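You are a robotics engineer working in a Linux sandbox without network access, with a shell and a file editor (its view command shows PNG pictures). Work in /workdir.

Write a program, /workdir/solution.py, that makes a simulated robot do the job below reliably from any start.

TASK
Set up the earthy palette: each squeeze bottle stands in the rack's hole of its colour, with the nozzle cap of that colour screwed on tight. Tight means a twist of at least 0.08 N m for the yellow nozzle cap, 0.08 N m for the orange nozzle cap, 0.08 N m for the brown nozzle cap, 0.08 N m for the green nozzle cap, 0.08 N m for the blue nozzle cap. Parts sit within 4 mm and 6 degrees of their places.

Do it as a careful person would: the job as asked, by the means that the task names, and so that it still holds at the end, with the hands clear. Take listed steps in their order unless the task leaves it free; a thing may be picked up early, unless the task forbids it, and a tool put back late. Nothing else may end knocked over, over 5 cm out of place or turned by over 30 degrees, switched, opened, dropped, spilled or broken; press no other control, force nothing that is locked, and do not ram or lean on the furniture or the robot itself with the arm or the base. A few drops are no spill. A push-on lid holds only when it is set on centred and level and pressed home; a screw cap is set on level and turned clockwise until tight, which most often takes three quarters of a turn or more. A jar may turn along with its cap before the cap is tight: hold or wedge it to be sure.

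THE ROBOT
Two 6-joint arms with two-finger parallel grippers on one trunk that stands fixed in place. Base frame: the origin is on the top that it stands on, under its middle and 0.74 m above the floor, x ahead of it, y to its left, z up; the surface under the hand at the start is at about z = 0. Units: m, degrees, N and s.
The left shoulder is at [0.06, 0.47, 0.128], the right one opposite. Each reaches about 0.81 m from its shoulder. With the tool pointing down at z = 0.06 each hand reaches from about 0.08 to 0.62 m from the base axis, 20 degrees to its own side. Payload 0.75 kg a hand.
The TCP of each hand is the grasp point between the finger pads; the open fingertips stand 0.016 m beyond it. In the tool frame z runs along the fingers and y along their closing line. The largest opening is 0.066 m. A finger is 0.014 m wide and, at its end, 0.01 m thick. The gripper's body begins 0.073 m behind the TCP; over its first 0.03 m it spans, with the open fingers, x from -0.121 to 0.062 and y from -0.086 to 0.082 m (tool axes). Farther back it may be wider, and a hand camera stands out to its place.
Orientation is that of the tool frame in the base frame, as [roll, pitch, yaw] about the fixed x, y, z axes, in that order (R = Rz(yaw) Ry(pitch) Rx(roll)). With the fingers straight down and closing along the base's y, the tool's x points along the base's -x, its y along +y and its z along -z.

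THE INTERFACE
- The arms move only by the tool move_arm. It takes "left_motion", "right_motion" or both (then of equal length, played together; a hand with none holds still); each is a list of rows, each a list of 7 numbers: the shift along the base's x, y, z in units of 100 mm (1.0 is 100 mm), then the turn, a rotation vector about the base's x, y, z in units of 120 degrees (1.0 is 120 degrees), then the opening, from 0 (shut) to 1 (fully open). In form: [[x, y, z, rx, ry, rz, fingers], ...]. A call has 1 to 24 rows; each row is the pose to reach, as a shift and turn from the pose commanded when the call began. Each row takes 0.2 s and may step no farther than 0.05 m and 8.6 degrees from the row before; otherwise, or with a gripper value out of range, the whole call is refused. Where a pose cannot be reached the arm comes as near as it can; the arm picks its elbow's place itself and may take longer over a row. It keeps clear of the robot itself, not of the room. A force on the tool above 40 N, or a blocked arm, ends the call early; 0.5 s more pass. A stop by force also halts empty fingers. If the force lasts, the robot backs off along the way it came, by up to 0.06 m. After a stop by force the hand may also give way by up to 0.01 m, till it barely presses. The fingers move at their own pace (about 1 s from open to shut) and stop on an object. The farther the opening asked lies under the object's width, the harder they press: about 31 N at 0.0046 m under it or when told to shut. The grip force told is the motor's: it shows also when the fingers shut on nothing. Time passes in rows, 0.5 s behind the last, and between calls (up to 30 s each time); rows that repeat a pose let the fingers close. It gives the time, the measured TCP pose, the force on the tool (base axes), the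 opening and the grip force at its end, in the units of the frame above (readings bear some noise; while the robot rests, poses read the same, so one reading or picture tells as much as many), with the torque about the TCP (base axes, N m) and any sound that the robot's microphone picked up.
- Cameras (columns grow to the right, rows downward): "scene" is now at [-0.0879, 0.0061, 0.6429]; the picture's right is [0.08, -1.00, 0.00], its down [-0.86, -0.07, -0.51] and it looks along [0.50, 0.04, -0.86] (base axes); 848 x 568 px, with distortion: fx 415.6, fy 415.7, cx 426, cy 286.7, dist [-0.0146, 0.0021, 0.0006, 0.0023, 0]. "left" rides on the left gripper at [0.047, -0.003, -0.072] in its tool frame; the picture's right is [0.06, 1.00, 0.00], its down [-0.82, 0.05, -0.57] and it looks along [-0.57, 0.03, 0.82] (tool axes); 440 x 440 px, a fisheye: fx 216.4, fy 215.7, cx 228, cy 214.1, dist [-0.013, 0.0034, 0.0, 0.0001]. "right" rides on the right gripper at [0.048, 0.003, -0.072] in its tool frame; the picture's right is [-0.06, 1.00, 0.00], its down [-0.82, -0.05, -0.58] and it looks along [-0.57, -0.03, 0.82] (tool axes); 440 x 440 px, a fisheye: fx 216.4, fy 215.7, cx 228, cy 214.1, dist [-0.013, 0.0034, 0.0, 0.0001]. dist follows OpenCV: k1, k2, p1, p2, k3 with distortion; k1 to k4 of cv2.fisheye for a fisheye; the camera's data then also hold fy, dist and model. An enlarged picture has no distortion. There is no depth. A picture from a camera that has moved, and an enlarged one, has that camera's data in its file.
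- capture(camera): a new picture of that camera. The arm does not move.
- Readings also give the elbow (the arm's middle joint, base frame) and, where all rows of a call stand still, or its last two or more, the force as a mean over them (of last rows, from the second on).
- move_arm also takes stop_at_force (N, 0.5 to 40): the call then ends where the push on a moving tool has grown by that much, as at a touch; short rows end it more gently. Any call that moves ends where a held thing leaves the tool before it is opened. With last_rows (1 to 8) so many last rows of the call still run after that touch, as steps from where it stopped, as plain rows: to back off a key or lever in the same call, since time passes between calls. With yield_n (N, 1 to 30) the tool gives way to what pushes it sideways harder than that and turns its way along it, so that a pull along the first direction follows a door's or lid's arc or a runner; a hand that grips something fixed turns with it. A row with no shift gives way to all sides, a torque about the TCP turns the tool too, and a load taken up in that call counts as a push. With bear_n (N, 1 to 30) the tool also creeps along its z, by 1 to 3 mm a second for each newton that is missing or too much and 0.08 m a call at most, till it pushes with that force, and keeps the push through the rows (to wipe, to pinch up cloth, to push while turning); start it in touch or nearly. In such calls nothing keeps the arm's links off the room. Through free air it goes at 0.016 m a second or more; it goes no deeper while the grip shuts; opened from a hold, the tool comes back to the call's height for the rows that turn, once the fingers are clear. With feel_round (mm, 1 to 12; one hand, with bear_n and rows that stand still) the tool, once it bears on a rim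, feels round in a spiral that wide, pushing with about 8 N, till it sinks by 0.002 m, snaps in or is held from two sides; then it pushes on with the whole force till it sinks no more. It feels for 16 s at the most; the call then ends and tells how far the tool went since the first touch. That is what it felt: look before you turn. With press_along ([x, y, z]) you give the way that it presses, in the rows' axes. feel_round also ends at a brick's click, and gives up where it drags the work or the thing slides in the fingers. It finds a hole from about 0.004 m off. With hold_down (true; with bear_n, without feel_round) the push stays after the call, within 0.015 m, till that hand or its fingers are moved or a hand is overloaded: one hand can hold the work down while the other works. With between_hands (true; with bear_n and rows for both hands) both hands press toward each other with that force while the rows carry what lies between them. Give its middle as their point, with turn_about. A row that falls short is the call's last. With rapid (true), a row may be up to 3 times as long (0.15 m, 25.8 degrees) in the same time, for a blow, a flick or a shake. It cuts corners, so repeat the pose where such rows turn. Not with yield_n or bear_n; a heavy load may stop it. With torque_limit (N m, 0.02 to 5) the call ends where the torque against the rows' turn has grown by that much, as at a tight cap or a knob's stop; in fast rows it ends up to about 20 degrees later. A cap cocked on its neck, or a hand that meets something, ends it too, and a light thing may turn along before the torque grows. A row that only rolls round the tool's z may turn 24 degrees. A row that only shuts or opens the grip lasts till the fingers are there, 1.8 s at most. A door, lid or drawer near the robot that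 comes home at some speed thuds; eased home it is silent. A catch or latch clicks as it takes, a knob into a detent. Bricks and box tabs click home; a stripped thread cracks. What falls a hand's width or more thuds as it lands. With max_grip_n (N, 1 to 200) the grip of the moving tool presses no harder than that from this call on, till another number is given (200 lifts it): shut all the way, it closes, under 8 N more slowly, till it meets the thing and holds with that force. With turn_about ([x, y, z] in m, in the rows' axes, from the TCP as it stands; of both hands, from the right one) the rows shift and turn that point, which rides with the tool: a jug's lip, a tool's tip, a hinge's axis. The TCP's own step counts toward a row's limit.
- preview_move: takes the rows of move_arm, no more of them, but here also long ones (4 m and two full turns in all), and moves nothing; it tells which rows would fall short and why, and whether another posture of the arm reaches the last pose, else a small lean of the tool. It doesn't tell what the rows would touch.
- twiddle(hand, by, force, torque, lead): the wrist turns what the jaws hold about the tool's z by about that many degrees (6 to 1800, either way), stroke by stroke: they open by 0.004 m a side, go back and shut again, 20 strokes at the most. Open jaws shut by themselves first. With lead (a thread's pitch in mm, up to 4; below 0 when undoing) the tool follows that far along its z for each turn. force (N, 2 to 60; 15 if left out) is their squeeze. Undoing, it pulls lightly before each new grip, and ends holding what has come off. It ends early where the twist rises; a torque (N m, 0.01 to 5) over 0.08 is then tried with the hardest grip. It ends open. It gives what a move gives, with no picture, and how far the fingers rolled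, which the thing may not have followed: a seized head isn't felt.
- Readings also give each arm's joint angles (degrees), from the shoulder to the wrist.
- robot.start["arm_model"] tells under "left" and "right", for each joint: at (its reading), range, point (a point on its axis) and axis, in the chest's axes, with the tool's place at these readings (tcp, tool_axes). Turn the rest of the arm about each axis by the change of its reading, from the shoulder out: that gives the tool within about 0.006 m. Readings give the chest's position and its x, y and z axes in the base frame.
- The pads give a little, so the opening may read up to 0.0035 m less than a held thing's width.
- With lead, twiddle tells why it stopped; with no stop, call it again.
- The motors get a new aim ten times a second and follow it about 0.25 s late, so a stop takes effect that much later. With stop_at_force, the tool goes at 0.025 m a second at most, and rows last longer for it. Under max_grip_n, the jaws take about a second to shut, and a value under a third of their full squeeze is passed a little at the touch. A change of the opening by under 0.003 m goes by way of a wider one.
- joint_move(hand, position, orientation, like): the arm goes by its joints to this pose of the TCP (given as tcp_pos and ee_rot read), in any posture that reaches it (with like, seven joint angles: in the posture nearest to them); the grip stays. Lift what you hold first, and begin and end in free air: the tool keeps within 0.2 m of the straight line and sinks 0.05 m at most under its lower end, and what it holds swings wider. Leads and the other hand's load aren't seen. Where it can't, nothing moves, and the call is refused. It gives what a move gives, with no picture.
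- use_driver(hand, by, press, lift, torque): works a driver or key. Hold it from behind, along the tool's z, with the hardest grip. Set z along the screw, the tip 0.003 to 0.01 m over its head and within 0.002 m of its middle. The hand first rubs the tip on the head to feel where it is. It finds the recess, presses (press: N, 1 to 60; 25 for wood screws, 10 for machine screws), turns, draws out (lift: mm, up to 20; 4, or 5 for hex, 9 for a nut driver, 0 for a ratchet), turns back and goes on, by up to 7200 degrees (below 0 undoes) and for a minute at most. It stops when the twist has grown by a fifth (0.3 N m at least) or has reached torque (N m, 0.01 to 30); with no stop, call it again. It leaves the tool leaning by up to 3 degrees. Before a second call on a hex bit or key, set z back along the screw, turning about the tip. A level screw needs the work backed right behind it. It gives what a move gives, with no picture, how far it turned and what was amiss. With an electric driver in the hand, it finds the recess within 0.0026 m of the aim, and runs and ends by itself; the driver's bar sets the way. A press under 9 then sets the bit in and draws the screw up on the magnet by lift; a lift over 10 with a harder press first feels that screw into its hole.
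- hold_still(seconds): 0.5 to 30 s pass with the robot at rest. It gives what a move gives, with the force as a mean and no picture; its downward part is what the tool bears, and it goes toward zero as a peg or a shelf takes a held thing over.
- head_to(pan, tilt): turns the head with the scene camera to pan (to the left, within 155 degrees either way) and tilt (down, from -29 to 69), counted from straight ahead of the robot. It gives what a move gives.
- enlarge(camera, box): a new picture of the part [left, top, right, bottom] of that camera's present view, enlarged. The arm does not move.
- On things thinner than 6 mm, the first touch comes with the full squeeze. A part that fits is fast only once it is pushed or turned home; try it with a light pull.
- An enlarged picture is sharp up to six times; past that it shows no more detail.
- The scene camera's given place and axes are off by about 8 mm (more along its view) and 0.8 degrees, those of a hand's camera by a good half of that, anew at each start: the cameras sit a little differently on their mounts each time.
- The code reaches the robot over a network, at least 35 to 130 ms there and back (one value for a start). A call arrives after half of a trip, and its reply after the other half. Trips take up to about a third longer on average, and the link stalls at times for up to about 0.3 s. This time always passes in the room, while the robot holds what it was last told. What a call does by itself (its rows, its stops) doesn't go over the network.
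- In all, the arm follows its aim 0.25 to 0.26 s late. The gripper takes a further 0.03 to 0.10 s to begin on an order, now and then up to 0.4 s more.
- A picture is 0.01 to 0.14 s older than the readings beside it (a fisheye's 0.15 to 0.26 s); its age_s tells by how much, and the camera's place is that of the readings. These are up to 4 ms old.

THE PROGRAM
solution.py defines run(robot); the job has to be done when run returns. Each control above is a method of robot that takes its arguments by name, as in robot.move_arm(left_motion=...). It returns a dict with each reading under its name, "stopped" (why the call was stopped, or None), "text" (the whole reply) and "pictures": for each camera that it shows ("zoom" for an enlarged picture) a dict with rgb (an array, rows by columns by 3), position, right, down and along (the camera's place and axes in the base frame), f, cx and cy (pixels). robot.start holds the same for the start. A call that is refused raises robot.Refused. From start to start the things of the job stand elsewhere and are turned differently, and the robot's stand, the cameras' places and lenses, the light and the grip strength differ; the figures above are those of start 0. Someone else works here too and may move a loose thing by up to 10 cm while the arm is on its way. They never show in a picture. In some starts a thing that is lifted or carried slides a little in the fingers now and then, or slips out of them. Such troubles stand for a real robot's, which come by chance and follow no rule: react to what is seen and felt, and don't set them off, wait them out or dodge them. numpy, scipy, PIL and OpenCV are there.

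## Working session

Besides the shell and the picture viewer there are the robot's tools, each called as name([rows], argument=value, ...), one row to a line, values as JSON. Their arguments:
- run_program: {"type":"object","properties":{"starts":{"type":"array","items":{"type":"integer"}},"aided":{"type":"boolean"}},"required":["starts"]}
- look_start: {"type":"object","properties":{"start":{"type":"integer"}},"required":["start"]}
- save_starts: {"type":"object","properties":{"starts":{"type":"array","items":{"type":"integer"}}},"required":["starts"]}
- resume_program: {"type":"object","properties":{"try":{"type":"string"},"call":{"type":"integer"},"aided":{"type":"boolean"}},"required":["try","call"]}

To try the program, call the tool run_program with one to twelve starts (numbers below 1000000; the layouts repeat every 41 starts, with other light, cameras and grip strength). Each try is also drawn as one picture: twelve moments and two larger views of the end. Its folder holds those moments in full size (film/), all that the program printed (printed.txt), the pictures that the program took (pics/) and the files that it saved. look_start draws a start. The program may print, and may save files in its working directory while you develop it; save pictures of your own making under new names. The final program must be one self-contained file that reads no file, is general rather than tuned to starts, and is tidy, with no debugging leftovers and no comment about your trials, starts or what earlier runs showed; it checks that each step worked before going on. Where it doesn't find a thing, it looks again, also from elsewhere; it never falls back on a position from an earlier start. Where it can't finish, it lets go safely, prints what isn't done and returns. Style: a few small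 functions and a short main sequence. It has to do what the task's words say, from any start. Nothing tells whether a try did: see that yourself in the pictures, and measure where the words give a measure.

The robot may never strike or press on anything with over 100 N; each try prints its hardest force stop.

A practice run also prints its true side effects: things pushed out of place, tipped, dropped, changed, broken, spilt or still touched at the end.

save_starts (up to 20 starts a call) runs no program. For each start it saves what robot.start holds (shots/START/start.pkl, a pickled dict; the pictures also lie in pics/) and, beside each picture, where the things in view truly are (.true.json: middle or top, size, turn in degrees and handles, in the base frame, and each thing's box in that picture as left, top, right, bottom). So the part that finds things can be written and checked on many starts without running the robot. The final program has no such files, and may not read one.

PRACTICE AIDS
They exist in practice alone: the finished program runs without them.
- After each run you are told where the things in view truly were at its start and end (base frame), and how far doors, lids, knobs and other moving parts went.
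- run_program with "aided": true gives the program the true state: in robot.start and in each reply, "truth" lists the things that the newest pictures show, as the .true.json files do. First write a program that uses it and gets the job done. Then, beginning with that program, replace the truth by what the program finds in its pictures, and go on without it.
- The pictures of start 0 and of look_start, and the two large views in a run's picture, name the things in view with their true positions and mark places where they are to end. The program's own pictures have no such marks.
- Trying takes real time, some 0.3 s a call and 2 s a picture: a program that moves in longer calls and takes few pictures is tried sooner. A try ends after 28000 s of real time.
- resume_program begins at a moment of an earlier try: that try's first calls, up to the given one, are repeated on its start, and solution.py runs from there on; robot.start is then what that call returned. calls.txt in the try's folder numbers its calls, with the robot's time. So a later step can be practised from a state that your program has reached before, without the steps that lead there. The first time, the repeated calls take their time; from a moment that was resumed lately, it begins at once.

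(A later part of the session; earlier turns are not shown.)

```bash
sed -n 480,900p /workdir/solution.py
```

```text
    """A camera whose true pose differs from the given one by errors that calibration finds."""

    def __init__(self, robot, name):
        self.robot, self.name, self.grey = robot, name, np.ones(3)
        self.errors = np.zeros(len(self.DOUBT))

    def develop(self, picture):
        view = View(picture, self.grey)
        view.pose = self.true_pose(view)
        return view

    def look(self):
        """A picture taken at rest."""
        time.sleep(0.3)
        self.view = self.develop(self.robot.capture(camera=self.name)["pictures"][self.name])
        return self.view


class Head(Camera):
    DOUBT = np.array([0.008, 0.008, 0.012, 0.8, 0.8, 0.8])

    def __init__(self, robot):
        super().__init__(robot, "scene")
        self.pans = cycle((0, 8, -8))

    def aim_anew(self):
        self.robot.head_to(pan=next(self.pans), tilt=60)

    def true_pose(self, view):
        pivot = shift(*place(view.given))
        return pivot @ nudge(self.errors) @ inv(pivot) @ view.given

    def close_up(self, point, radius=0.1):
        """An enlarged picture of what lies round a point of the last one."""
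        view = self.view
        half = view.size * np.clip(radius * view.focal[1] / norm(point - place(view.pose)) / view.size[1], 1 / 12, 0.4)
        centre = np.clip(view.project(point[None])[0], half, view.size - half)
        box = np.r_[centre - half, centre + half].astype(int).tolist()
        return self.develop(self.robot.enlarge(camera=self.name, box=box)["pictures"]["zoom"])


ROW_LIMITS = np.array([0.05, 8.6])
WIDEST = 0.066
STIFFNESS = np.array([4.6, 4.0])  # of shoulder and elbow, N m for each degree
BREAKAWAY = 1.0  # the lead that the shoulder takes up before it pushes


def parked(side):
    return joints_for(side, hand_pose(np.array([0.38, 0.42 * SIDES[side], 0.26]), -9 * SIDES[side]))


def spaced(points, lengths, steps):
    """Points along a polyline at the given distances from its start."""
    distances = np.r_[0, np.cumsum(lengths + 1e-9)]
    return np.stack([np.interp(steps, distances, column) for column in points.T], -1)


def filled(route, pitch):
    """A route of joint angles with steps of no more than a pitch."""
    lengths = np.abs(np.diff(route, axis=0)).max(1)
    return spaced(route, lengths, np.linspace(0, lengths.sum(), int(lengths.sum() / pitch) + 8))


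class Arm(Camera):
    """One arm with its camera: what is commanded, where it truly is, and what it holds."""

    DOUBT = np.repeat([2, 2, 0.004, 0.5], 3)  # the joints' zeros, then the camera's mount

    def __init__(self, robot, side):
        super().__init__(robot, side)
        self.side, self.opening, self.held, self.hold = side, WIDEST, None, None
        self.note(robot.start)
        self.lens = inv(self.tool) @ View(robot.start["pictures"][side]).pose
        self.anchor()

    def note(self, reply):
        tool = shift(*reply[self.side + "_tcp_pos"])
        tool[:3, :3] = Rotation.from_euler("xyz", reply[self.side + "_ee_rot"], degrees=True).as_matrix()
        self.reading, self.width = joints_for(self.side, tool), reply[self.side + "_grip_width"]
        self.twist, self.push = np.dot(reply[self.side + "_ft_torque"], -tool[:3, 2]), reply[self.side + "_contact_force"][2]

    @property
    def joints(self):
        return self.reading + self.errors[:6]

    @property
    def tool(self):
        return tool_at(self.side, self.joints)

    def develop(self, picture):
        view = View(picture, self.grey)
        view.reading = self.reading
        view.in_front = view.blockers = moved_balls(self.tool, hand_balls(self.width)[FINGERS])
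        view.pose = self.true_pose(view)
        return view

    def true_pose(self, view):
        tool, read = tool_at(self.side, view.reading + self.errors[:6]), tool_at(self.side, view.reading)
        return tool @ nudge(self.errors[6:]) @ inv(read) @ view.given

    def anchor(self):
        """Command the parking pose absolutely, so that later relative commands are known exactly."""
        self.command = parked(self.side) - self.errors[:6]
        tool = tool_at(self.side, self.command)
        angles = Rotation.from_matrix(tool[:3, :3]).as_euler("xyz", degrees=True)
        self.note(self.robot.joint_move(hand=self.side, position=place(tool).tolist(), orientation=angles.tolist()))
        self.sag = self.command - self.reading

    def motion(self, commands):
        """Joint commands as the robot takes them, one to a row."""
        steps = step_between(tool_at(self.side, self.command), tool_at(self.side, commands))
        rows = np.c_[steps * np.repeat([10, 1 / 120], 3), np.full(len(commands), self.opening / WIDEST)]
        return {self.side + "_motion": rows.tolist()}

    def send(self, commands):
        for part in np.array_split(commands, -(-len(commands) // 24)):
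            reply = self.robot.move_arm(**self.motion(part))
            self.note(reply)
            self.command = part[-1]
            if reply["stopped"] or "out of reach" in reply["text"]:
                self.command = self.reading + self.sag
                raise Setback(f"the {self.side} arm was stopped: {reply['stopped'] or 'out of reach'}")

    def admits(self, joints):
        """Whether the robot, which keeps clear of itself, lets the arm go straight to a posture."""
        command = joints - self.errors[:6] + self.sag + friction(self.side, joints) * np.sign(joints - self.joints)
        return "short" not in self.robot.preview_move(**self.motion(command[None]))["text"]

    def follow(self, waypoints, speed, learning):
        """Move through true joint angles at a share of the top speed, leading each joint by its sag and friction.

        What is missed at the end is put down to sag by the share `learning`, which must be 0 in contact.
        """
        route = filled(np.vstack([self.joints, waypoints]), 0.5) - self.errors[:6]
        lag, commands = self.command - self.reading - self.sag, [self.command]
        for previous, joints in zip(route, route[1:]):
            most = friction(self.side, joints)
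            lag = np.clip(np.clip(lag, -most, most) + (joints - previous) / 0.15 * most, -most, most)
            commands.append(joints + self.sag + lag)
        self.glide(np.array(commands), speed)
        self.sag += learning * np.clip(route[-1] - self.reading, -1.5, 1.5)

    def glide(self, commands, speed):
        """Play a path of joint commands at an even pace, easing into its end."""
        tools = tool_at(self.side, commands)
        lengths = (norm(step_between(tools[:-1], tools[1:]).reshape(-1, 2, 3), axis=-1) / ROW_LIMITS).max(1)
        paces = np.cumsum([1] * int(lengths.sum() / speed + 0.7) + [0.4])
        self.send(spaced(commands, lengths, lengths.sum() * paces / paces[-1]))

    def line(self, tool, speed=0.35, learning=0.5):
        """Move the tool straight to a pose, as far as the arm's reach lets it."""
        start = self.tool
        step = step_between(start, tool)
        tools = [shift(*place(start)) @ nudge(step * part) @ shift(*-place(start)) @ start for part in np.linspace(0.2, 1, 5)]
        route = joints_for(self.side, within_reach(self.side, np.array(tools)))
        if not np.all(np.abs(np.diff(np.vstack([self.joints, route]), axis=0)) < 40):
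            raise Setback(f"the {self.side} arm cannot move straight to its goal")
        self.follow(route, speed, learning)

    def settle(self, tool, tolerance):
        """Move the tool to a pose in free air and correct it until it is near enough or bears on something."""
        for slack in (0, 0, 0.0004, 0.0008, 0.0015, 0.003):
            self.line(tool)
            miss = norm(place(tool) - place(self.tool))
            if miss < tolerance + slack or self.push > 20:
                break
        if miss > tolerance + 0.003:
            raise Setback(f"something is in the way of the {self.side} hand")

    def spin(self, angle):
        """Turn the wrist's twist joint alone."""
        self.send(self.command + np.outer(np.linspace(0, angle, int(abs(angle) / 22) + 2)[1:], np.eye(6)[5]))

    def press(self, force):
        """Bear straight down on what the tool rests on, loading shoulder and elbow so that it does not push sideways."""
        _, fore, tool = links(self.side, self.joints)
        levers = norm((place(tool) - [shoulder_of(self.side), place(fore)])[:, :2], axis=1)
        command = self.reading + self.sag
        command[1:3] += force * levers / STIFFNESS + [BREAKAWAY * (force > 0), 0]
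        self.glide(np.array([self.command, command]), 0.3)

    def grip(self, opening):
        self.opening = opening
        self.send(self.command[None])


# ---------------------------------------------------------------- the workplace

THINGS = [Thing(colour, shape) for shape in (BOTTLE, CAP) for colour in COLOURS]
THREAD, FULL_THREAD = 0.006, 720  # how far a cap screws down, and over what angle
MAST_BALLS = np.array([(0, 0, 0, 0.055)] + [(-0.2 * z, 0, z, 0.04) for z in np.arange(0.04, 0.6, 0.04)])
BASE_RINGS = ((0.066, -0.07, 0.042), (0.085, -0.128, 0.018))  # radius, height over the shoulder, size of the balls
BASE_BALLS = np.array([(0, 0, 0, 0.045)]
                      + [(*point[:3], size) for radius, z, size in BASE_RINGS for point in circle(radius, z=z, count=12)])
TRUNK_BALLS = np.vstack([MAST_BALLS] + [moved_balls(shift(*shoulder_of(side)), BASE_BALLS) for side in SIDES])


def slab(top, size):
    """A box, as the pose of its middle and its half size, from the pose of its top face."""
    return top @ shift(z=-size[2] / 2), np.divide(size, 2)


def levelled(rack):
    return shift(*place(rack)[:2], BOARD[2] + RACK[2]) @ turn(Z, heading(rack[:3, 0]))


def tipped(rack):
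    return tilt_of(rack) > 2.5


def corners(box):
    return carry(box[0], np.transpose(grid(*np.outer(box[1], (-1, 1)))))


def box_gap(box, points):
    """Distance of points from a box; negative inside."""
    beyond = np.abs(carry(inv(box[0]), points)) - box[1]
    return norm(np.maximum(beyond, 0), axis=-1) + np.minimum(beyond.max(-1), 0)


class Cell:
    """The robot and what it knows of its workplace."""

    def __init__(self, robot):
        self.head, self.arms = Head(robot), [Arm(robot, side) for side in SIDES]
        self.rack = self.holes = self.board = self.leaflet = None
        self.table = None  # its least and greatest x and y
        self.loose, self.placed, self.tight = {}, set(), set()
        self.stops = {thing: [] for thing in THINGS}  # where each has been put down on its way
        self.tries = dict.fromkeys(THINGS, 0)  # how often in a row each could not be picked up or put down
        self.sweeps, self.mishaps = 0, np.zeros((0, 6))  # postures in which something went wrong
        self.rack_drawn = False

    def goal(self, thing):
        height = 0 if thing.shape is BOTTLE else BOTTLE.length - CAP.overlap - THREAD * (thing in self.tight)
        return self.rack @ shift(self.holes[thing.colour], HOLE_Y, height - BOTTLE.overlap)

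    def things(self):
        return self.loose | {thing: self.goal(thing) for thing in self.placed}

    def held(self):
        return [arm.held for arm in self.arms if arm.held]

    def missing(self):
        return [thing for thing in THINGS if thing not in (*self.loose, *self.placed, *self.held())]

    def undone(self):
        return [thing for thing in THINGS if thing not in (self.tight if thing.shape is CAP else self.placed)]

    def forget(self, thing):
        self.loose.pop(thing, None)
        self.placed.discard(thing)
        self.tight.discard(thing)

    def board_gap(self, points):
        """Distance from the board's edge as seen from above; negative over the board."""
        return box_gap((self.board, BOARD / 2 + UP), points)

    def overhang(self, pose):
        return self.board_gap(place(pose)[None])[0]

    def over_rack(self, point):
        return box_gap((self.rack, RACK / 2 + UP), point[None])[0] < 0

    def near_mishaps(self, joints):
        """For each posture, how often something went wrong in one like it; with the wrist twisted otherwise, half."""
        gaps = np.abs(joints[:, None] - self.mishaps)
        return ((gaps[..., :5] < 14).all(-1) * np.where(gaps[..., 5] < 14, 1, 0.5)).sum(1)

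    def floor_at(self, points):
        return BOARD[2] * (self.board_gap(points) < 0)

    def robot_balls(self, without=None):
        arms = [arm_balls(arm.side, arm.joints, hand_balls(arm.width)) for arm in self.arms if arm is not without]
        return np.vstack([TRUNK_BALLS, *arms])

    def thing_balls(self, without=None, ahead=False):
        """All things but one; ahead adds the bottles where they are going to stand."""
        things = [*self.things().items(), *((thing, self.goal(thing)) for thing in THINGS if ahead and thing.shape is BOTTLE)]
        balls = [moved_balls(pose, thing_balls(thing.shape)) for thing, pose in things if thing != without]
        return np.vstack(balls + [np.zeros((0, 4))])

    def boxes(self):
        """Rack, leaflet and walls; as long as no thing has been found, also all the space where one may be."""
        (_, right), (back, _) = self.table
        boxes = [slab(self.rack, RACK), slab(self.leaflet @ shift(y=LEAFLET[1] / 2, z=0.005), (*(LEAFLET + 0.02), 0.06)),
                 slab(shift(back + 0.5, 0, 2), (1, 4, 4)), slab(shift(0, right - 0.5, 2), (4, 1, 4))]
        return boxes if self.things() else boxes + [slab(shift(0.4, 0, 0.13), (0.8, 1.2, 0.13))]


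def find_rack(view, guess, reach, yaws, spread):
    """The best fit of the rack near a guess; its row of holes also matches when shifted by one."""
    start = search_plane(view, RACK_OUTLINE, guess, reach, yaws)
    starts = start @ shift(HOLES_X[np.abs(HOLES_X) < reach])
    return best_of(fit_outline(view, RACK_OUTLINE, pose, spread, (6, 4, 2, 1.5)) for pose in starts)


def tone_of(view, plane, size):
    """The colour in which a picture shows most of a rectangle."""
    x, y = grid(*np.linspace(-0.47, 0.47, 40) * np.array(size)[:2, None])
    points = carry(plane, np.c_[x, y, 0 * x])
    return np.median(sample(view.rgb, view.project(points[view.sees(points)])[None])[0], 0)


def read_labels(cell, view):
    """The place of each colour's hole along the rack."""
    tones = np.array([tone_of(view, cell.rack @ shift(x, LABEL_Y), LABEL - 0.006) for x in HOLES_X])
    return dict(zip(COLOURS, HOLES_X[linear_sum_assignment(tint_gaps(tones, cell.head.grey)[:len(COLOURS)])[1]]))


def find_furniture(cell):
    """Find the grey board, the leaflet behind it and the edges of the table."""
    view = cell.head.look()
    board = search_plane(view, BOARD_OUTLINE, shift(0.3, 0, BOARD[2]) @ turn(Z, -90), 0.15, range(-8, 9))
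    cell.board = fit_outline(view, BOARD_OUTLINE, board, FLAT, (3, 2)).pose
    cell.head.grey = view.grey = tone_of(view, cell.board, BOARD)
    plane = cell.board @ shift(y=BOARD[1] / 2 + 0.03, z=-BOARD[2]) @ turn(X, 90 - LEAFLET_LEAN)
    leaflet = search_plane(view, LEAFLET_OUTLINE, plane, (0.17, 0.018), range(-2, 3))
    ray = place(leaflet) - place(view.pose)
    cell.leaflet = shift(*(-ray * leaflet[2, 3] / ray[2])) @ leaflet
    back, middle, _ = place(search_plane(view, TABLE_OUTLINE, shift(0.68) @ turn(Z, -90), 0.11, range(-1, 2), 0.005))
    cell.table = np.array([[back - TABLE[1], middle - TABLE[0] / 2], [back - 0.025, middle + TABLE[0] / 2]])


# ---------------------------------------------------------------- calibration

def adjust(cell, sightings):
    """Fit the errors of cameras and joints, and the rack's place, to all sightings of it; gives their misfits."""
    cameras = [cell.head, *cell.arms]
    rack, spread = (cell.rack, FREE) if tipped(cell.rack) else (levelled(cell.rack), FLAT)
    doubts = [camera.DOUBT for camera in cameras] + [spread]

    def misses(values):
        *errors, step = np.split(values * np.concatenate(doubts), np.cumsum([len(doubt) for doubt in doubts[:-1]]))
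        for camera, error in zip(cameras, errors):
            camera.errors = error
        cell.rack = rack @ nudge(step)
        gaps = np.array([inv(fit.pose) @ view.pose @ inv(camera.true_pose(view)) for camera, view, fit in sightings])
        gaps = np.array([fit.weight for _, _, fit in sightings]) @ step_between(np.eye(4), gaps @ cell.rack)[..., None]
        return np.r_[gaps.ravel() / 3, values]

    start = np.concatenate([camera.errors / camera.DOUBT for camera in cameras] + [np.zeros(6)])
    return norm(misses(least_squares(misses, start, max_nfev=8).x)[:-len(start)].reshape(-1, 6), axis=1)


def viewpoints(cell, arm, count):
    """Postures from which the hand's camera looks down on the rack: the best first, then as unlike as can be."""
    x, y, z, yaw, tilt = grid(*np.linspace(-0.2, 0.2, 5) * [[1], [1]], (0.13, 0.18), np.arange(0, 360, 30), (-30, 0, 30))
    tools = hand_pose(place(cell.rack) + np.c_[x, y, z], yaw, tilt)
    seen, joints = carry(inv(tools @ arm.lens), corners(slab(cell.rack, RACK))), joints_for(arm.side, tools)
    merit = unit(seen)[..., 2].mean(1) + unit(place(tools @ arm.lens) - place(cell.rack))[:, 2] / 2
    usable = allowed(joints) & (strain(joints) < 3.5)
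    usable[usable] = clearance(cell, arm, joints[usable], hand_balls(WIDEST)) > 0.015
    joints = joints[usable][np.argsort(-merit[usable])[:50]]
    spots, chosen = joints * [1, 1, 1, 0.7, 0.7, 0.3], [0]
    while len(chosen) < count:
        chosen.append(cdist(spots, spots[chosen]).min(1).argmax())
    return joints[chosen]


def sight(cell, sightings, camera, view, *guesses):
    """Add a picture of the rack to the calibration, if it agrees with those before."""
    fit = best_of(fit_outline(view, RACK_OUTLINE, guess, FREE, (10, 6, 4, 2, 1.5)) for guess in guesses)
    if fit.share > 0.6 and adjust(cell, sightings + [(camera, view, fit)]).max() < 6:
        sightings.append((camera, view, fit))
        return True
    if not sightings:
        raise Setback("the rack is not to be seen")
    adjust(cell, sightings)
    return False


def calibrate_hand(cell, sightings, arm):
    """Take the hand's camera round the rack."""
    tones = []
    for joints in viewpoints(cell, arm, 10):
        travel(cell, arm, joints)
        view = arm.look()
        if sight(cell, sightings, arm, view, cell.rack, find_rack(view, cell.rack, 0.04, range(-12, 13, 2), FREE).pose):
            tones.append(tone_of(view, cell.board, BOARD))
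        if len(tones) == 6:
            break
    park(cell, arm)
    if len(tones) < 4:
        raise Setback(f"the {arm.side} hand's pictures of the rack do not agree")
    arm.grey = np.median(tones, 0)


def calibrate(cell):
    """Learn how cameras and joints truly sit, from pictures of the rack."""
    for camera in (cell.head, *cell.arms):
        camera.errors = 0 * camera.DOUBT
    cell.head.aim_anew()
    cell.rack = find_rack(cell.head.look(), levelled(shift(0.3)), 0.3, np.arange(0, 360, 2.5), FREE).pose
    close_up, sightings = cell.head.close_up(place(cell.rack), 0.19), []
    sight(cell, sightings, cell.head, close_up, cell.rack)
    find_furniture(cell)
    for arm in cell.arms:
        calibrate_hand(cell, sightings, arm)
    find_furniture(cell)
    close_up.pose = cell.head.true_pose(close_up)
    cell.holes = read_labels(cell, close_up)


# ---------------------------------------------------------------- finding the things

def erase_known(cell, view, without=None):
    """Blank out the colours of what is known to be there."""
    mast = np.vstack([circle(0.06)[:, :3], circle(0.04, -0.04, z=0.3)[:, :3]])
    rack = carry(cell.rack @ shift(z=np.array([0, -RACK[2]])), rectangle(*RACK[:2] + 0.003)[:, :3]).reshape(-1, 3)
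    for points in (rack, carry(cell.leaflet, LEAFLET_OUTLINE[:, :3]), mast):
        view.erase(points)
    for thing, pose in cell.things().items():
        if thing != without:
            rims = [circle(radius + 0.003, z=height)[:, :3] for height, radius in thing.shape.profile]
            view.erase(carry(pose, np.vstack(rims)))


def grounded(cell, shape, pose, eye):
    """The pose moved along the line of sight until the thing rests on the board or wholly beside it, as suits best."""
    rise = middle_of(shape, resting(shape, np.zeros(3), 0, tilt_of(pose)))[2]
```

```bash
sed -n 900,1250p /workdir/solution.py
```

```text
    rise = middle_of(shape, resting(shape, np.zeros(3), 0, tilt_of(pose)))[2]
    poses = np.array([slid_to_height(shape, pose, eye, floor + rise) for floor in (BOARD[2], 0)])
    return poses[int(cell.board_gap(middle_of(shape, poses)).sum() > 0.8 * shape.radius)]


def likely_rests(cell, view, thing, point, reach):
    """The ways to rest near a point that suit a picture's colours best, each with its merit as a share of the best."""
    shape, eye, last_yaw = thing.shape, place(view.pose), heading(cell.loose.get(thing, np.eye(4))[:3, 2])
    yaws, leans = (np.r_[0, values] for values in grid(last_yaw + np.arange(0, 360, 10), shape.rests[1:]))
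    poses = shift(*point) @ turn(Z, yaws) @ turn(Y, leans) @ shift(z=-shape.length / 2)
    matches = match_colour(view, thing, np.array([grounded(cell, shape, pose, eye) for pose in poses]), reach)
    (most, _, favourite), kinds = matches[0], set()
    for rank, (merit, cover, pose) in enumerate(matches):
        kind = round(tilt_of(pose)), pose[:3, 2] @ favourite[:3, 2] > 0
        if (rank < 2 or kind not in kinds) and cover > 0.1 and merit > 0.6 * most:
            yield grounded(cell, shape, pose, eye), merit / most
        kinds.add(kind)


def locate(cell, view, thing, point, reach):
    """The pose in which a loose thing rests near a point, or None if the picture does not show it there."""
    shape = thing.shape
    erase_known(cell, view, thing)
    view.block(cell.thing_balls(thing))
    fits = [(fit_thing(view, thing, pose, (0.004, 0.004, 0.002, 1.5, 1.5, 10)), merit)
            for pose, merit in likely_rests(cell, view, thing, point, reach)]
    fit, _ = max(fits, key=lambda pair: pair[0].share + pair[1] / 2, default=(None, 0))
    if fit is None or cell.over_rack(middle_of(shape, fit.pose)):
        return None
    if fit.share < max(0.42, fit_in_place(cell, view, thing).share):
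        return None
    lean = tilt_of(fit.pose) * (tilt_of(fit.pose) > 20)
    yaw = heading(fit.pose[:3, 2]) * (lean > 0)
    return shift(*middle_of(shape, fit.pose)) @ turn(Z, yaw) @ turn(Y, lean) @ shift(z=-shape.length / 2)


def still_there(view, thing, pose):
    """Whether a picture shows a thing's colour just where it is thought to be."""
    _, cover, match = match_colour(view, thing, pose[None], 0.015)[0]
    return cover > 0.25 and norm(place(match) - place(pose)) < 0.006


def patches(cell, view, thing):
    """Points over the table behind which a picture shows most of a thing's colour."""
    plane, window = shift(0.3, 0, 0.03), round(thing.shape.radius / 0.0015)
    flat = cv2.blur(flatten(view, view.shows(COLOURS.index(thing.colour)), plane, 0.75, 0.003), (window, window))
    y, x = 0.003 * (np.indices(flat.shape) - len(flat) // 2)
    points = carry(plane, np.dstack([x, y, 0 * x]))
    flat *= ((points[..., :2] > cell.table[0]) & (points[..., :2] < cell.table[1])).all(-1)
    for _ in range(3):
        _, peak, _, spot = cv2.minMaxLoc(flat)
        if peak > 0.2:
            yield points[spot[::-1]]
        cv2.circle(flat, spot, 2 * window, 0, -1)


def search(cell, camera, thing):
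    """Look for a thing lying or standing loose in a camera's last picture."""
    erase_known(cell, camera.view, thing)
    for point in patches(cell, camera.view, thing):
        view = camera.close_up(point) if camera is cell.head else camera.view
        pose = locate(cell, view, thing, point, 0.7 * thing.shape.length)
        if pose is not None:
            cell.loose[thing] = pose
            return


def fit_in_place(cell, view, thing):
    """How a bottle in its hole, or a cap on its bottle, fits a picture; the share is 0 without its colour there."""
    view.block(cell.thing_balls(thing))
    fit = fit_thing(view, thing, cell.goal(thing), (0.002, 0.002, 0.002, 1, 1, 1))
    there = fit.share and norm(place(fit.pose) - place(cell.goal(thing))) < 0.007
    return fit if there and match_colour(view, thing, fit.pose[None], 0.002)[0][1] > 0.1 else fit._replace(share=0.0)


def track_rack(cell, view):
    """Follow the rack if it has been shifted."""
    view.block(cell.thing_balls())
    fit = fit_outline(view, RACK_OUTLINE, cell.rack, FLAT, (4, 2, 1.5))
    if fit.share < 0.5:
        fit = best_of([fit, find_rack(view, cell.rack, 0.13, np.arange(-45, 46, 2.5), FLAT)])
    if fit.share > 0.35:
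        cell.rack = fit.pose


def seen_in_place(cell, thing):
    return fit_in_place(cell, cell.head.close_up(place(cell.goal(thing))), thing).share > 0.45


def survey(cell):
    """With the arms parked, check on the loose things, or on the finished palette, and look for all that are amiss."""
    view = cell.head.look()
    view.in_front = cell.robot_balls()
    track_rack(cell, view)
    for cap in [cap for cap in cell.tight if not cell.undone() and not seen_in_place(cell, cap)]:
        cell.forget(cap)
        cell.forget(Thing(cap.colour, BOTTLE))
    doubted = [thing for thing, pose in cell.loose.items() if not still_there(view, thing, pose)]
    for thing in doubted + cell.missing():
        search(cell, cell.head, thing)
    for thing in cell.missing():
        if seen_in_place(cell, thing):
            cell.placed.add(thing)


def sweep(cell):
    """Look for missing things with the hands' cameras, from above the whole table."""
    for arm in cell.arms:
        for x, y, yaw in ((0.4, 0.32, 0), (0.4, 0.14, -45), (0.22, 0.14, -45), (0.22, 0.14, -150), (0.4, 0.32, 130)):
            joints = joints_for(arm.side, hand_pose(np.array([x, y * SIDES[arm.side], 0.24]), yaw * SIDES[arm.side]))
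            if cell.missing() and allowed(joints) and clearance(cell, arm, joints[None], hand_balls(WIDEST))[0] > 0.02:
                travel(cell, arm, joints)
                arm.look()
                for thing in cell.missing():
                    search(cell, arm, thing)
        park(cell, arm)


# ---------------------------------------------------------------- planning

HOVER = 0.07
ANGLES = np.arange(-150, 151, 10)  # between the fingers and the axis of what they hold
Grasps = namedtuple("Grasps", "cost tool opening")  # arrays over arms and ANGLES
Move = namedtuple("Move", "cost thing arm grasp release target final")


def clearance(cell, arm, joints, hand, things=None):
    """For each posture, the least gap to all else.

    Everything but the fingers counts as 12 mm thicker. Heights over table and board are known so well
    that they count fourfold.
    """
    balls = arm_balls(arm.side, joints, hand)
    upper, first = len(UPPER_BALLS), len(UPPER_BALLS) + len(FORE_BALLS)
    centres, radii = balls[..., :3], balls[..., 3] + 0.012 * (np.arange(balls.shape[1]) < first + FINGERS.start)
    others = np.vstack([cell.robot_balls(arm), cell.thing_balls() if things is None else things])
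    gaps = np.array([(cdist(row, others[:, :3]) - others[:, 3]).min(1) for row in centres])
    gaps = np.min([gaps] + [box_gap(box, centres) for box in cell.boxes()], 0)
    own = norm(centres[:, first:, None] - centres[:, None, :upper], axis=-1) - radii[:, None, :upper]
    gaps[:, first:] = np.minimum(gaps[:, first:], own.min(-1))
    height = 4 * (centres[..., 2] - radii)
    return np.min([gaps - radii, height, np.maximum(height - 4 * BOARD[2], cell.board_gap(centres) - radii)], 0).min(1)


def gap_at(cell, arm, tool, things=None):
    """The clearance of the hand, as open as it is, at one pose; far below zero if that is out of reach."""
    joints = joints_for(arm.side, tool)
    return clearance(cell, arm, joints[None], hand_balls(arm.width), things)[0] if np.isfinite(joints).all() else -1.0


def hand_and_load(arm):
    hand = hand_balls(max(arm.width, arm.opening))
    return np.vstack([hand, moved_balls(arm.hold, thing_balls(arm.held.shape))]) if arm.held else hand


def detours(side, joints):
    """A posture, and others with the tool raised and drawn in or pushed out."""
    tool = tool_at(side, joints)
    lift, out = grid((0.03, 0.08, 0.14), (0, -0.07, 0.07, 0.14))
    offsets = np.outer(lift, UP) + np.outer(out, turn(Z, joints[0])[:3, 0])
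    others = np.clip(joints_for(side, within_reach(side, shift(*offsets.T) @ tool)), *LIMITS)
    return np.vstack([joints, others[np.abs(others - joints).max(1) < 70]])


def find_route(cell, arm, start, goal, hand):
    """The shortest way between postures that keeps well clear, else the clearest; None if all of them touch."""
    routes = [np.array([start, one, two, goal]) for one in detours(arm.side, start) for two in detours(arm.side, goal)]
    routes.sort(key=lambda route: norm(np.diff(route, axis=0)[:, :3], axis=1).sum())
    best, least = None, -0.02
    for route in routes:
        path = filled(route, 2.5)
        gaps = clearance(cell, arm, path, hand)
        gone = np.r_[0, np.cumsum(norm(np.diff(place(tool_at(arm.side, path)), axis=0), axis=1))]
        spare = (gaps - np.minimum(np.minimum(gaps[0] + 0.1 * gone, gaps[-1] + 0.1 * (gone[-1] - gone)), 0.025)).min()
        if spare > least and gaps.min() > min(gaps[0], gaps[-1], 0.005) - 0.003:
            best, least = route, spare
        if least > -0.002:
            break
    return best


def travel(cell, arm, goal):
    route = find_route(cell, arm, arm.joints, goal, hand_and_load(arm)) if np.isfinite(goal).all() else None
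    if route is None:
        cell.mishaps = np.vstack([cell.mishaps, np.nan_to_num(goal)])
        raise Setback(f"there is no free way for the {arm.side} arm")
    arm.follow(route[1:], 0.7, 1.0)


def park(cell, arm):
    if np.abs(arm.joints - parked(arm.side)).max() > 6:
        travel(cell, arm, parked(arm.side))


def strain(joints):
    """A cost for postures near the ends of the joints' ranges, above all for a stretched elbow."""
    stretch = np.maximum(52 - joints[..., 2], 0) / 6
    return (((joints - LIMITS.mean(0)) / (LIMITS[1] - LIMITS.mean(0))) ** 4).sum(-1) + stretch ** 2


def rate_grasps(cell, thing, pose, angles=ANGLES, pitch=12, ahead=False, hold=None):
    """For each arm and angle, the best way to have a thing between the fingers at a pose and to come from above.

    A given hold takes the place of the angles.
    """
    shape = thing.shape
    things = np.vstack([cell.thing_balls(thing, ahead), moved_balls(pose, thing_balls(shape))])
    size = (len(cell.arms), len(ANGLES))
    grasps = Grasps(np.full(size, np.inf), np.zeros(size + (4, 4)), np.zeros(size))
    angle, spin = grid(angles, np.arange(0, 360, pitch))
    tools = pose @ (hand_pose(shape.pinch * UP, spin, angle) if hold is None else turn(Z, spin) @ inv(hold))
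    tilts, slopes = 180 - tilt_of(tools), np.abs(tools[:, 2, 1])
    for index, arm in enumerate(cell.arms):
        joints = joints_for(arm.side, within_reach(arm.side, above(tools, HOVER * np.linspace(0, 1, 3)[:, None])))
        usable = allowed(joints).all(0) & allowed(joints_for(arm.side, above(tools, shape.overlap + 0.005)))
        usable &= (slopes < 0.45) & (tilts < 65)
        for opening in (2 * shape.radius + 0.024, 2 * shape.radius + 0.01) if usable.any() else ():
            gaps = clearance(cell, arm, joints[:, usable].reshape(-1, 6), hand_balls(opening), things).reshape(3, -1).min(0)
            costs = 1 + (np.maximum(0.011 - gaps, 0) / 0.004) ** 2 + (tilts[usable] / 45) ** 2 + 3 * slopes[usable]
            costs += strain(joints[:, usable]).max(0) + 3 * cell.near_mishaps(joints[1, usable])
            for which, gap, cost in zip(np.flatnonzero(usable), gaps, costs):
                slot = index, np.searchsorted(ANGLES, angle[which])
                if gap > -0.003 and cost < grasps.cost[slot]:
                    grasps.cost[slot], grasps.tool[slot], grasps.opening[slot] = cost, tools[which], opening
            usable[usable] = gaps < 0.005
            if not usable.any():
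                break
    return grasps


def rate_goal(cell, thing):
    """The grasps for a thing's place; a cap is slipped on from straight above unless that strains the arm."""
    if thing.shape is BOTTLE:
        return rate_grasps(cell, thing, cell.goal(thing))
    grasps = rate_grasps(cell, thing, cell.goal(thing), (-10, 0, 10))
    return grasps._replace(cost=grasps.cost + np.abs(ANGLES) / 5)


def tipping_back(grasps):
    """The grasps for setting down a cap, which may lean by 20 degrees: it drops back on to its foot."""
    steps = np.arange(3)[:, None]
    sources = np.arange(len(ANGLES)) - np.sign(ANGLES) * np.minimum(steps, np.abs(ANGLES) // 10)
    costs = grasps.cost[:, sources] + 1.5 * steps
    chosen = np.arange(len(costs))[:, None], sources[costs.argmin(1), np.arange(len(ANGLES))]
    return Grasps(costs.min(1), grasps.tool[chosen], grasps.opening[chosen])


def room_at(cell, thing, points):
    """How far points are from all but a thing; the step of the board's edge needs less room than the rest."""
    balls = np.vstack([cell.robot_balls(), cell.thing_balls(thing)])
    gaps = [(cdist(points, balls[:, :3]) - balls[:, 3]).min(1), np.abs(cell.board_gap(points)) + 0.017]
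    return np.min(gaps + [box_gap(box, points) for box in cell.boxes()], 0)


def free_spots(cell, thing, room):
    """Level places, well spread, with some room round them."""
    x, y = grid(np.arange(0.1, 0.52, 0.015), np.arange(-0.42, 0.43, 0.015))
    points = np.c_[x, y, 0 * x + 0.035]
    gaps = room_at(cell, thing, points)
    usable = gaps > room + 0.025
    points[:, 2] = cell.floor_at(points)
    spots = []
    for point in points[usable][np.argsort(0.2 * np.abs(y[usable]) - np.minimum(gaps[usable], room + 0.05))]:
        if all(norm(point - spot) > 0.045 + 0.2 * abs(point[1]) for spot in spots):
            spots.append(point)
    return spots


def stops_for(cell, thing, stages):
    """A thing's place, then the poses in which it may be put down to be gripped anew on a way with so many stops.

    With one stop it is stood up. With two it may also be laid down turned round, with three even so that it may tip over.
    """
    shape, stops = thing.shape, [cell.goal(thing)]
    if stages > 0:
        stops += [resting(shape, spot, 0, 0) for spot in free_spots(cell, thing, shape.radius)]
    if stages > 1:
        leans, pitch = (shape.rests[-1:], 45) if stages == 2 else (shape.rests[1:], 30)
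        stops += [resting(shape, spot, yaw, lean) for spot in free_spots(cell, thing, shape.length / 2)
                  for yaw in range(0, 360, pitch) for lean in leans]
    return stops


def drawback(cell, thing, stop):
    """The cost of a stop at which a thing may tip over, or that it has had before."""
    unsteady = 1 < tilt_of(stop) < thing.shape.rests[-1] - 1
    return 6 * unsteady + 4 * sum(np.abs(stop - earlier).max() < 0.02 for earlier in cell.stops[thing])


def plan_move(cell, thing, stages):
    """The first move of the cheapest way to bring a thing to its place by way of so many stops; None if there is none."""
    shape, first = thing.shape, rate_grasps(cell, thing, cell.loose[thing])
    if np.isinf(first.cost).all():
        return None
    stops = stops_for(cell, thing, stages)
    takes = [rate_goal(cell, thing)] + [rate_grasps(cell, thing, stop, pitch=30, ahead=shape is CAP) for stop in stops[1:]]
    leaves = [tipping_back(take) if shape is CAP and stop is not stops[0] and tilt_of(stop) < 1 else take
              for stop, take in zip(stops, takes)]
    take = np.array([grasps.cost for grasps in takes])
    leave = np.array([grasps.cost + drawback(cell, thing, stop) for stop, grasps in zip(stops, leaves)])
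    remaining = np.r_[0, np.full(len(stops) - 1, np.inf)]
    for _ in range(stages):
        remaining[1:] = (take[1:] + (leave + remaining[:, None, None]).min(0)).min((1, 2))
    if shape is CAP and Thing(thing.colour, BOTTLE) not in cell.placed:
        remaining = np.r_[np.inf, np.minimum(remaining[1:], 100)]
    totals = first.cost + leave + remaining[:, None, None]
    stop, *slot = np.unravel_index(totals.argmin(), totals.shape)
    grasp, release = (Grasps(*(part[tuple(slot)] for part in grasps)) for grasps in (first, leaves[stop]))
    move = Move(totals.min(), thing, cell.arms[slot[0]], grasp, release, stops[stop], stop == 0)
    return move if np.isfinite(move.cost) else None


def plan_release(cell, arm):
    """An easy move that puts down what a hand holds, as it truly sits in the fingers, upright if it can; or None."""
    thing, slot, moves = arm.held, (cell.arms.index(arm), len(ANGLES) // 2), []
    for stages, good_enough in ((1, 10), (2, 10), (3, np.inf)):
        for stop in stops_for(cell, thing, stages)[1:]:
            grasps = rate_grasps(cell, thing, shift(z=0.003) @ stop, [0], hold=arm.hold)
            release = Grasps(*(part[slot] for part in grasps))
            moves.append(Move(release.cost + drawback(cell, thing, stop), thing, arm, None, release, stop, False))
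        if min([move.cost for move in moves], default=np.inf) < good_enough:
            return min(moves, key=lambda move: move.cost)
    return None


def hemmed_in(cell, cap):
    """Whether a loose cap would be hard to get at, and harder than now, with all bottles in the rack."""
    later = rate_grasps(cell, cap, cell.loose[cap], ahead=True).cost.min()
    return later > 8 and later > rate_grasps(cell, cap, cell.loose[cap]).cost.min() + 3


def next_move(cell, things):
    """An easy move that brings one of the things nearer to its place, with as few stops as will do; or None."""
    direct = [move for thing in things if (move := plan_move(cell, thing, 0)) and move.cost < 9]
    if direct:
        return min(direct, key=lambda move: move.cost)
    for stages, good_enough in ((1, 24), (2, 27), (3, np.inf)):
        for thing in things:
            move = plan_move(cell, thing, stages)
            if move and move.cost < good_enough:
                return move
    return None


# ---------------------------------------------------------------- handling

def hover_over(cell, arm, tool):
    """Go to above a tool pose and take a picture from there."""
    travel(cell, arm, joints_for(arm.side, within_reach(arm.side, above(tool, HOVER))))
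    return arm.look()
```

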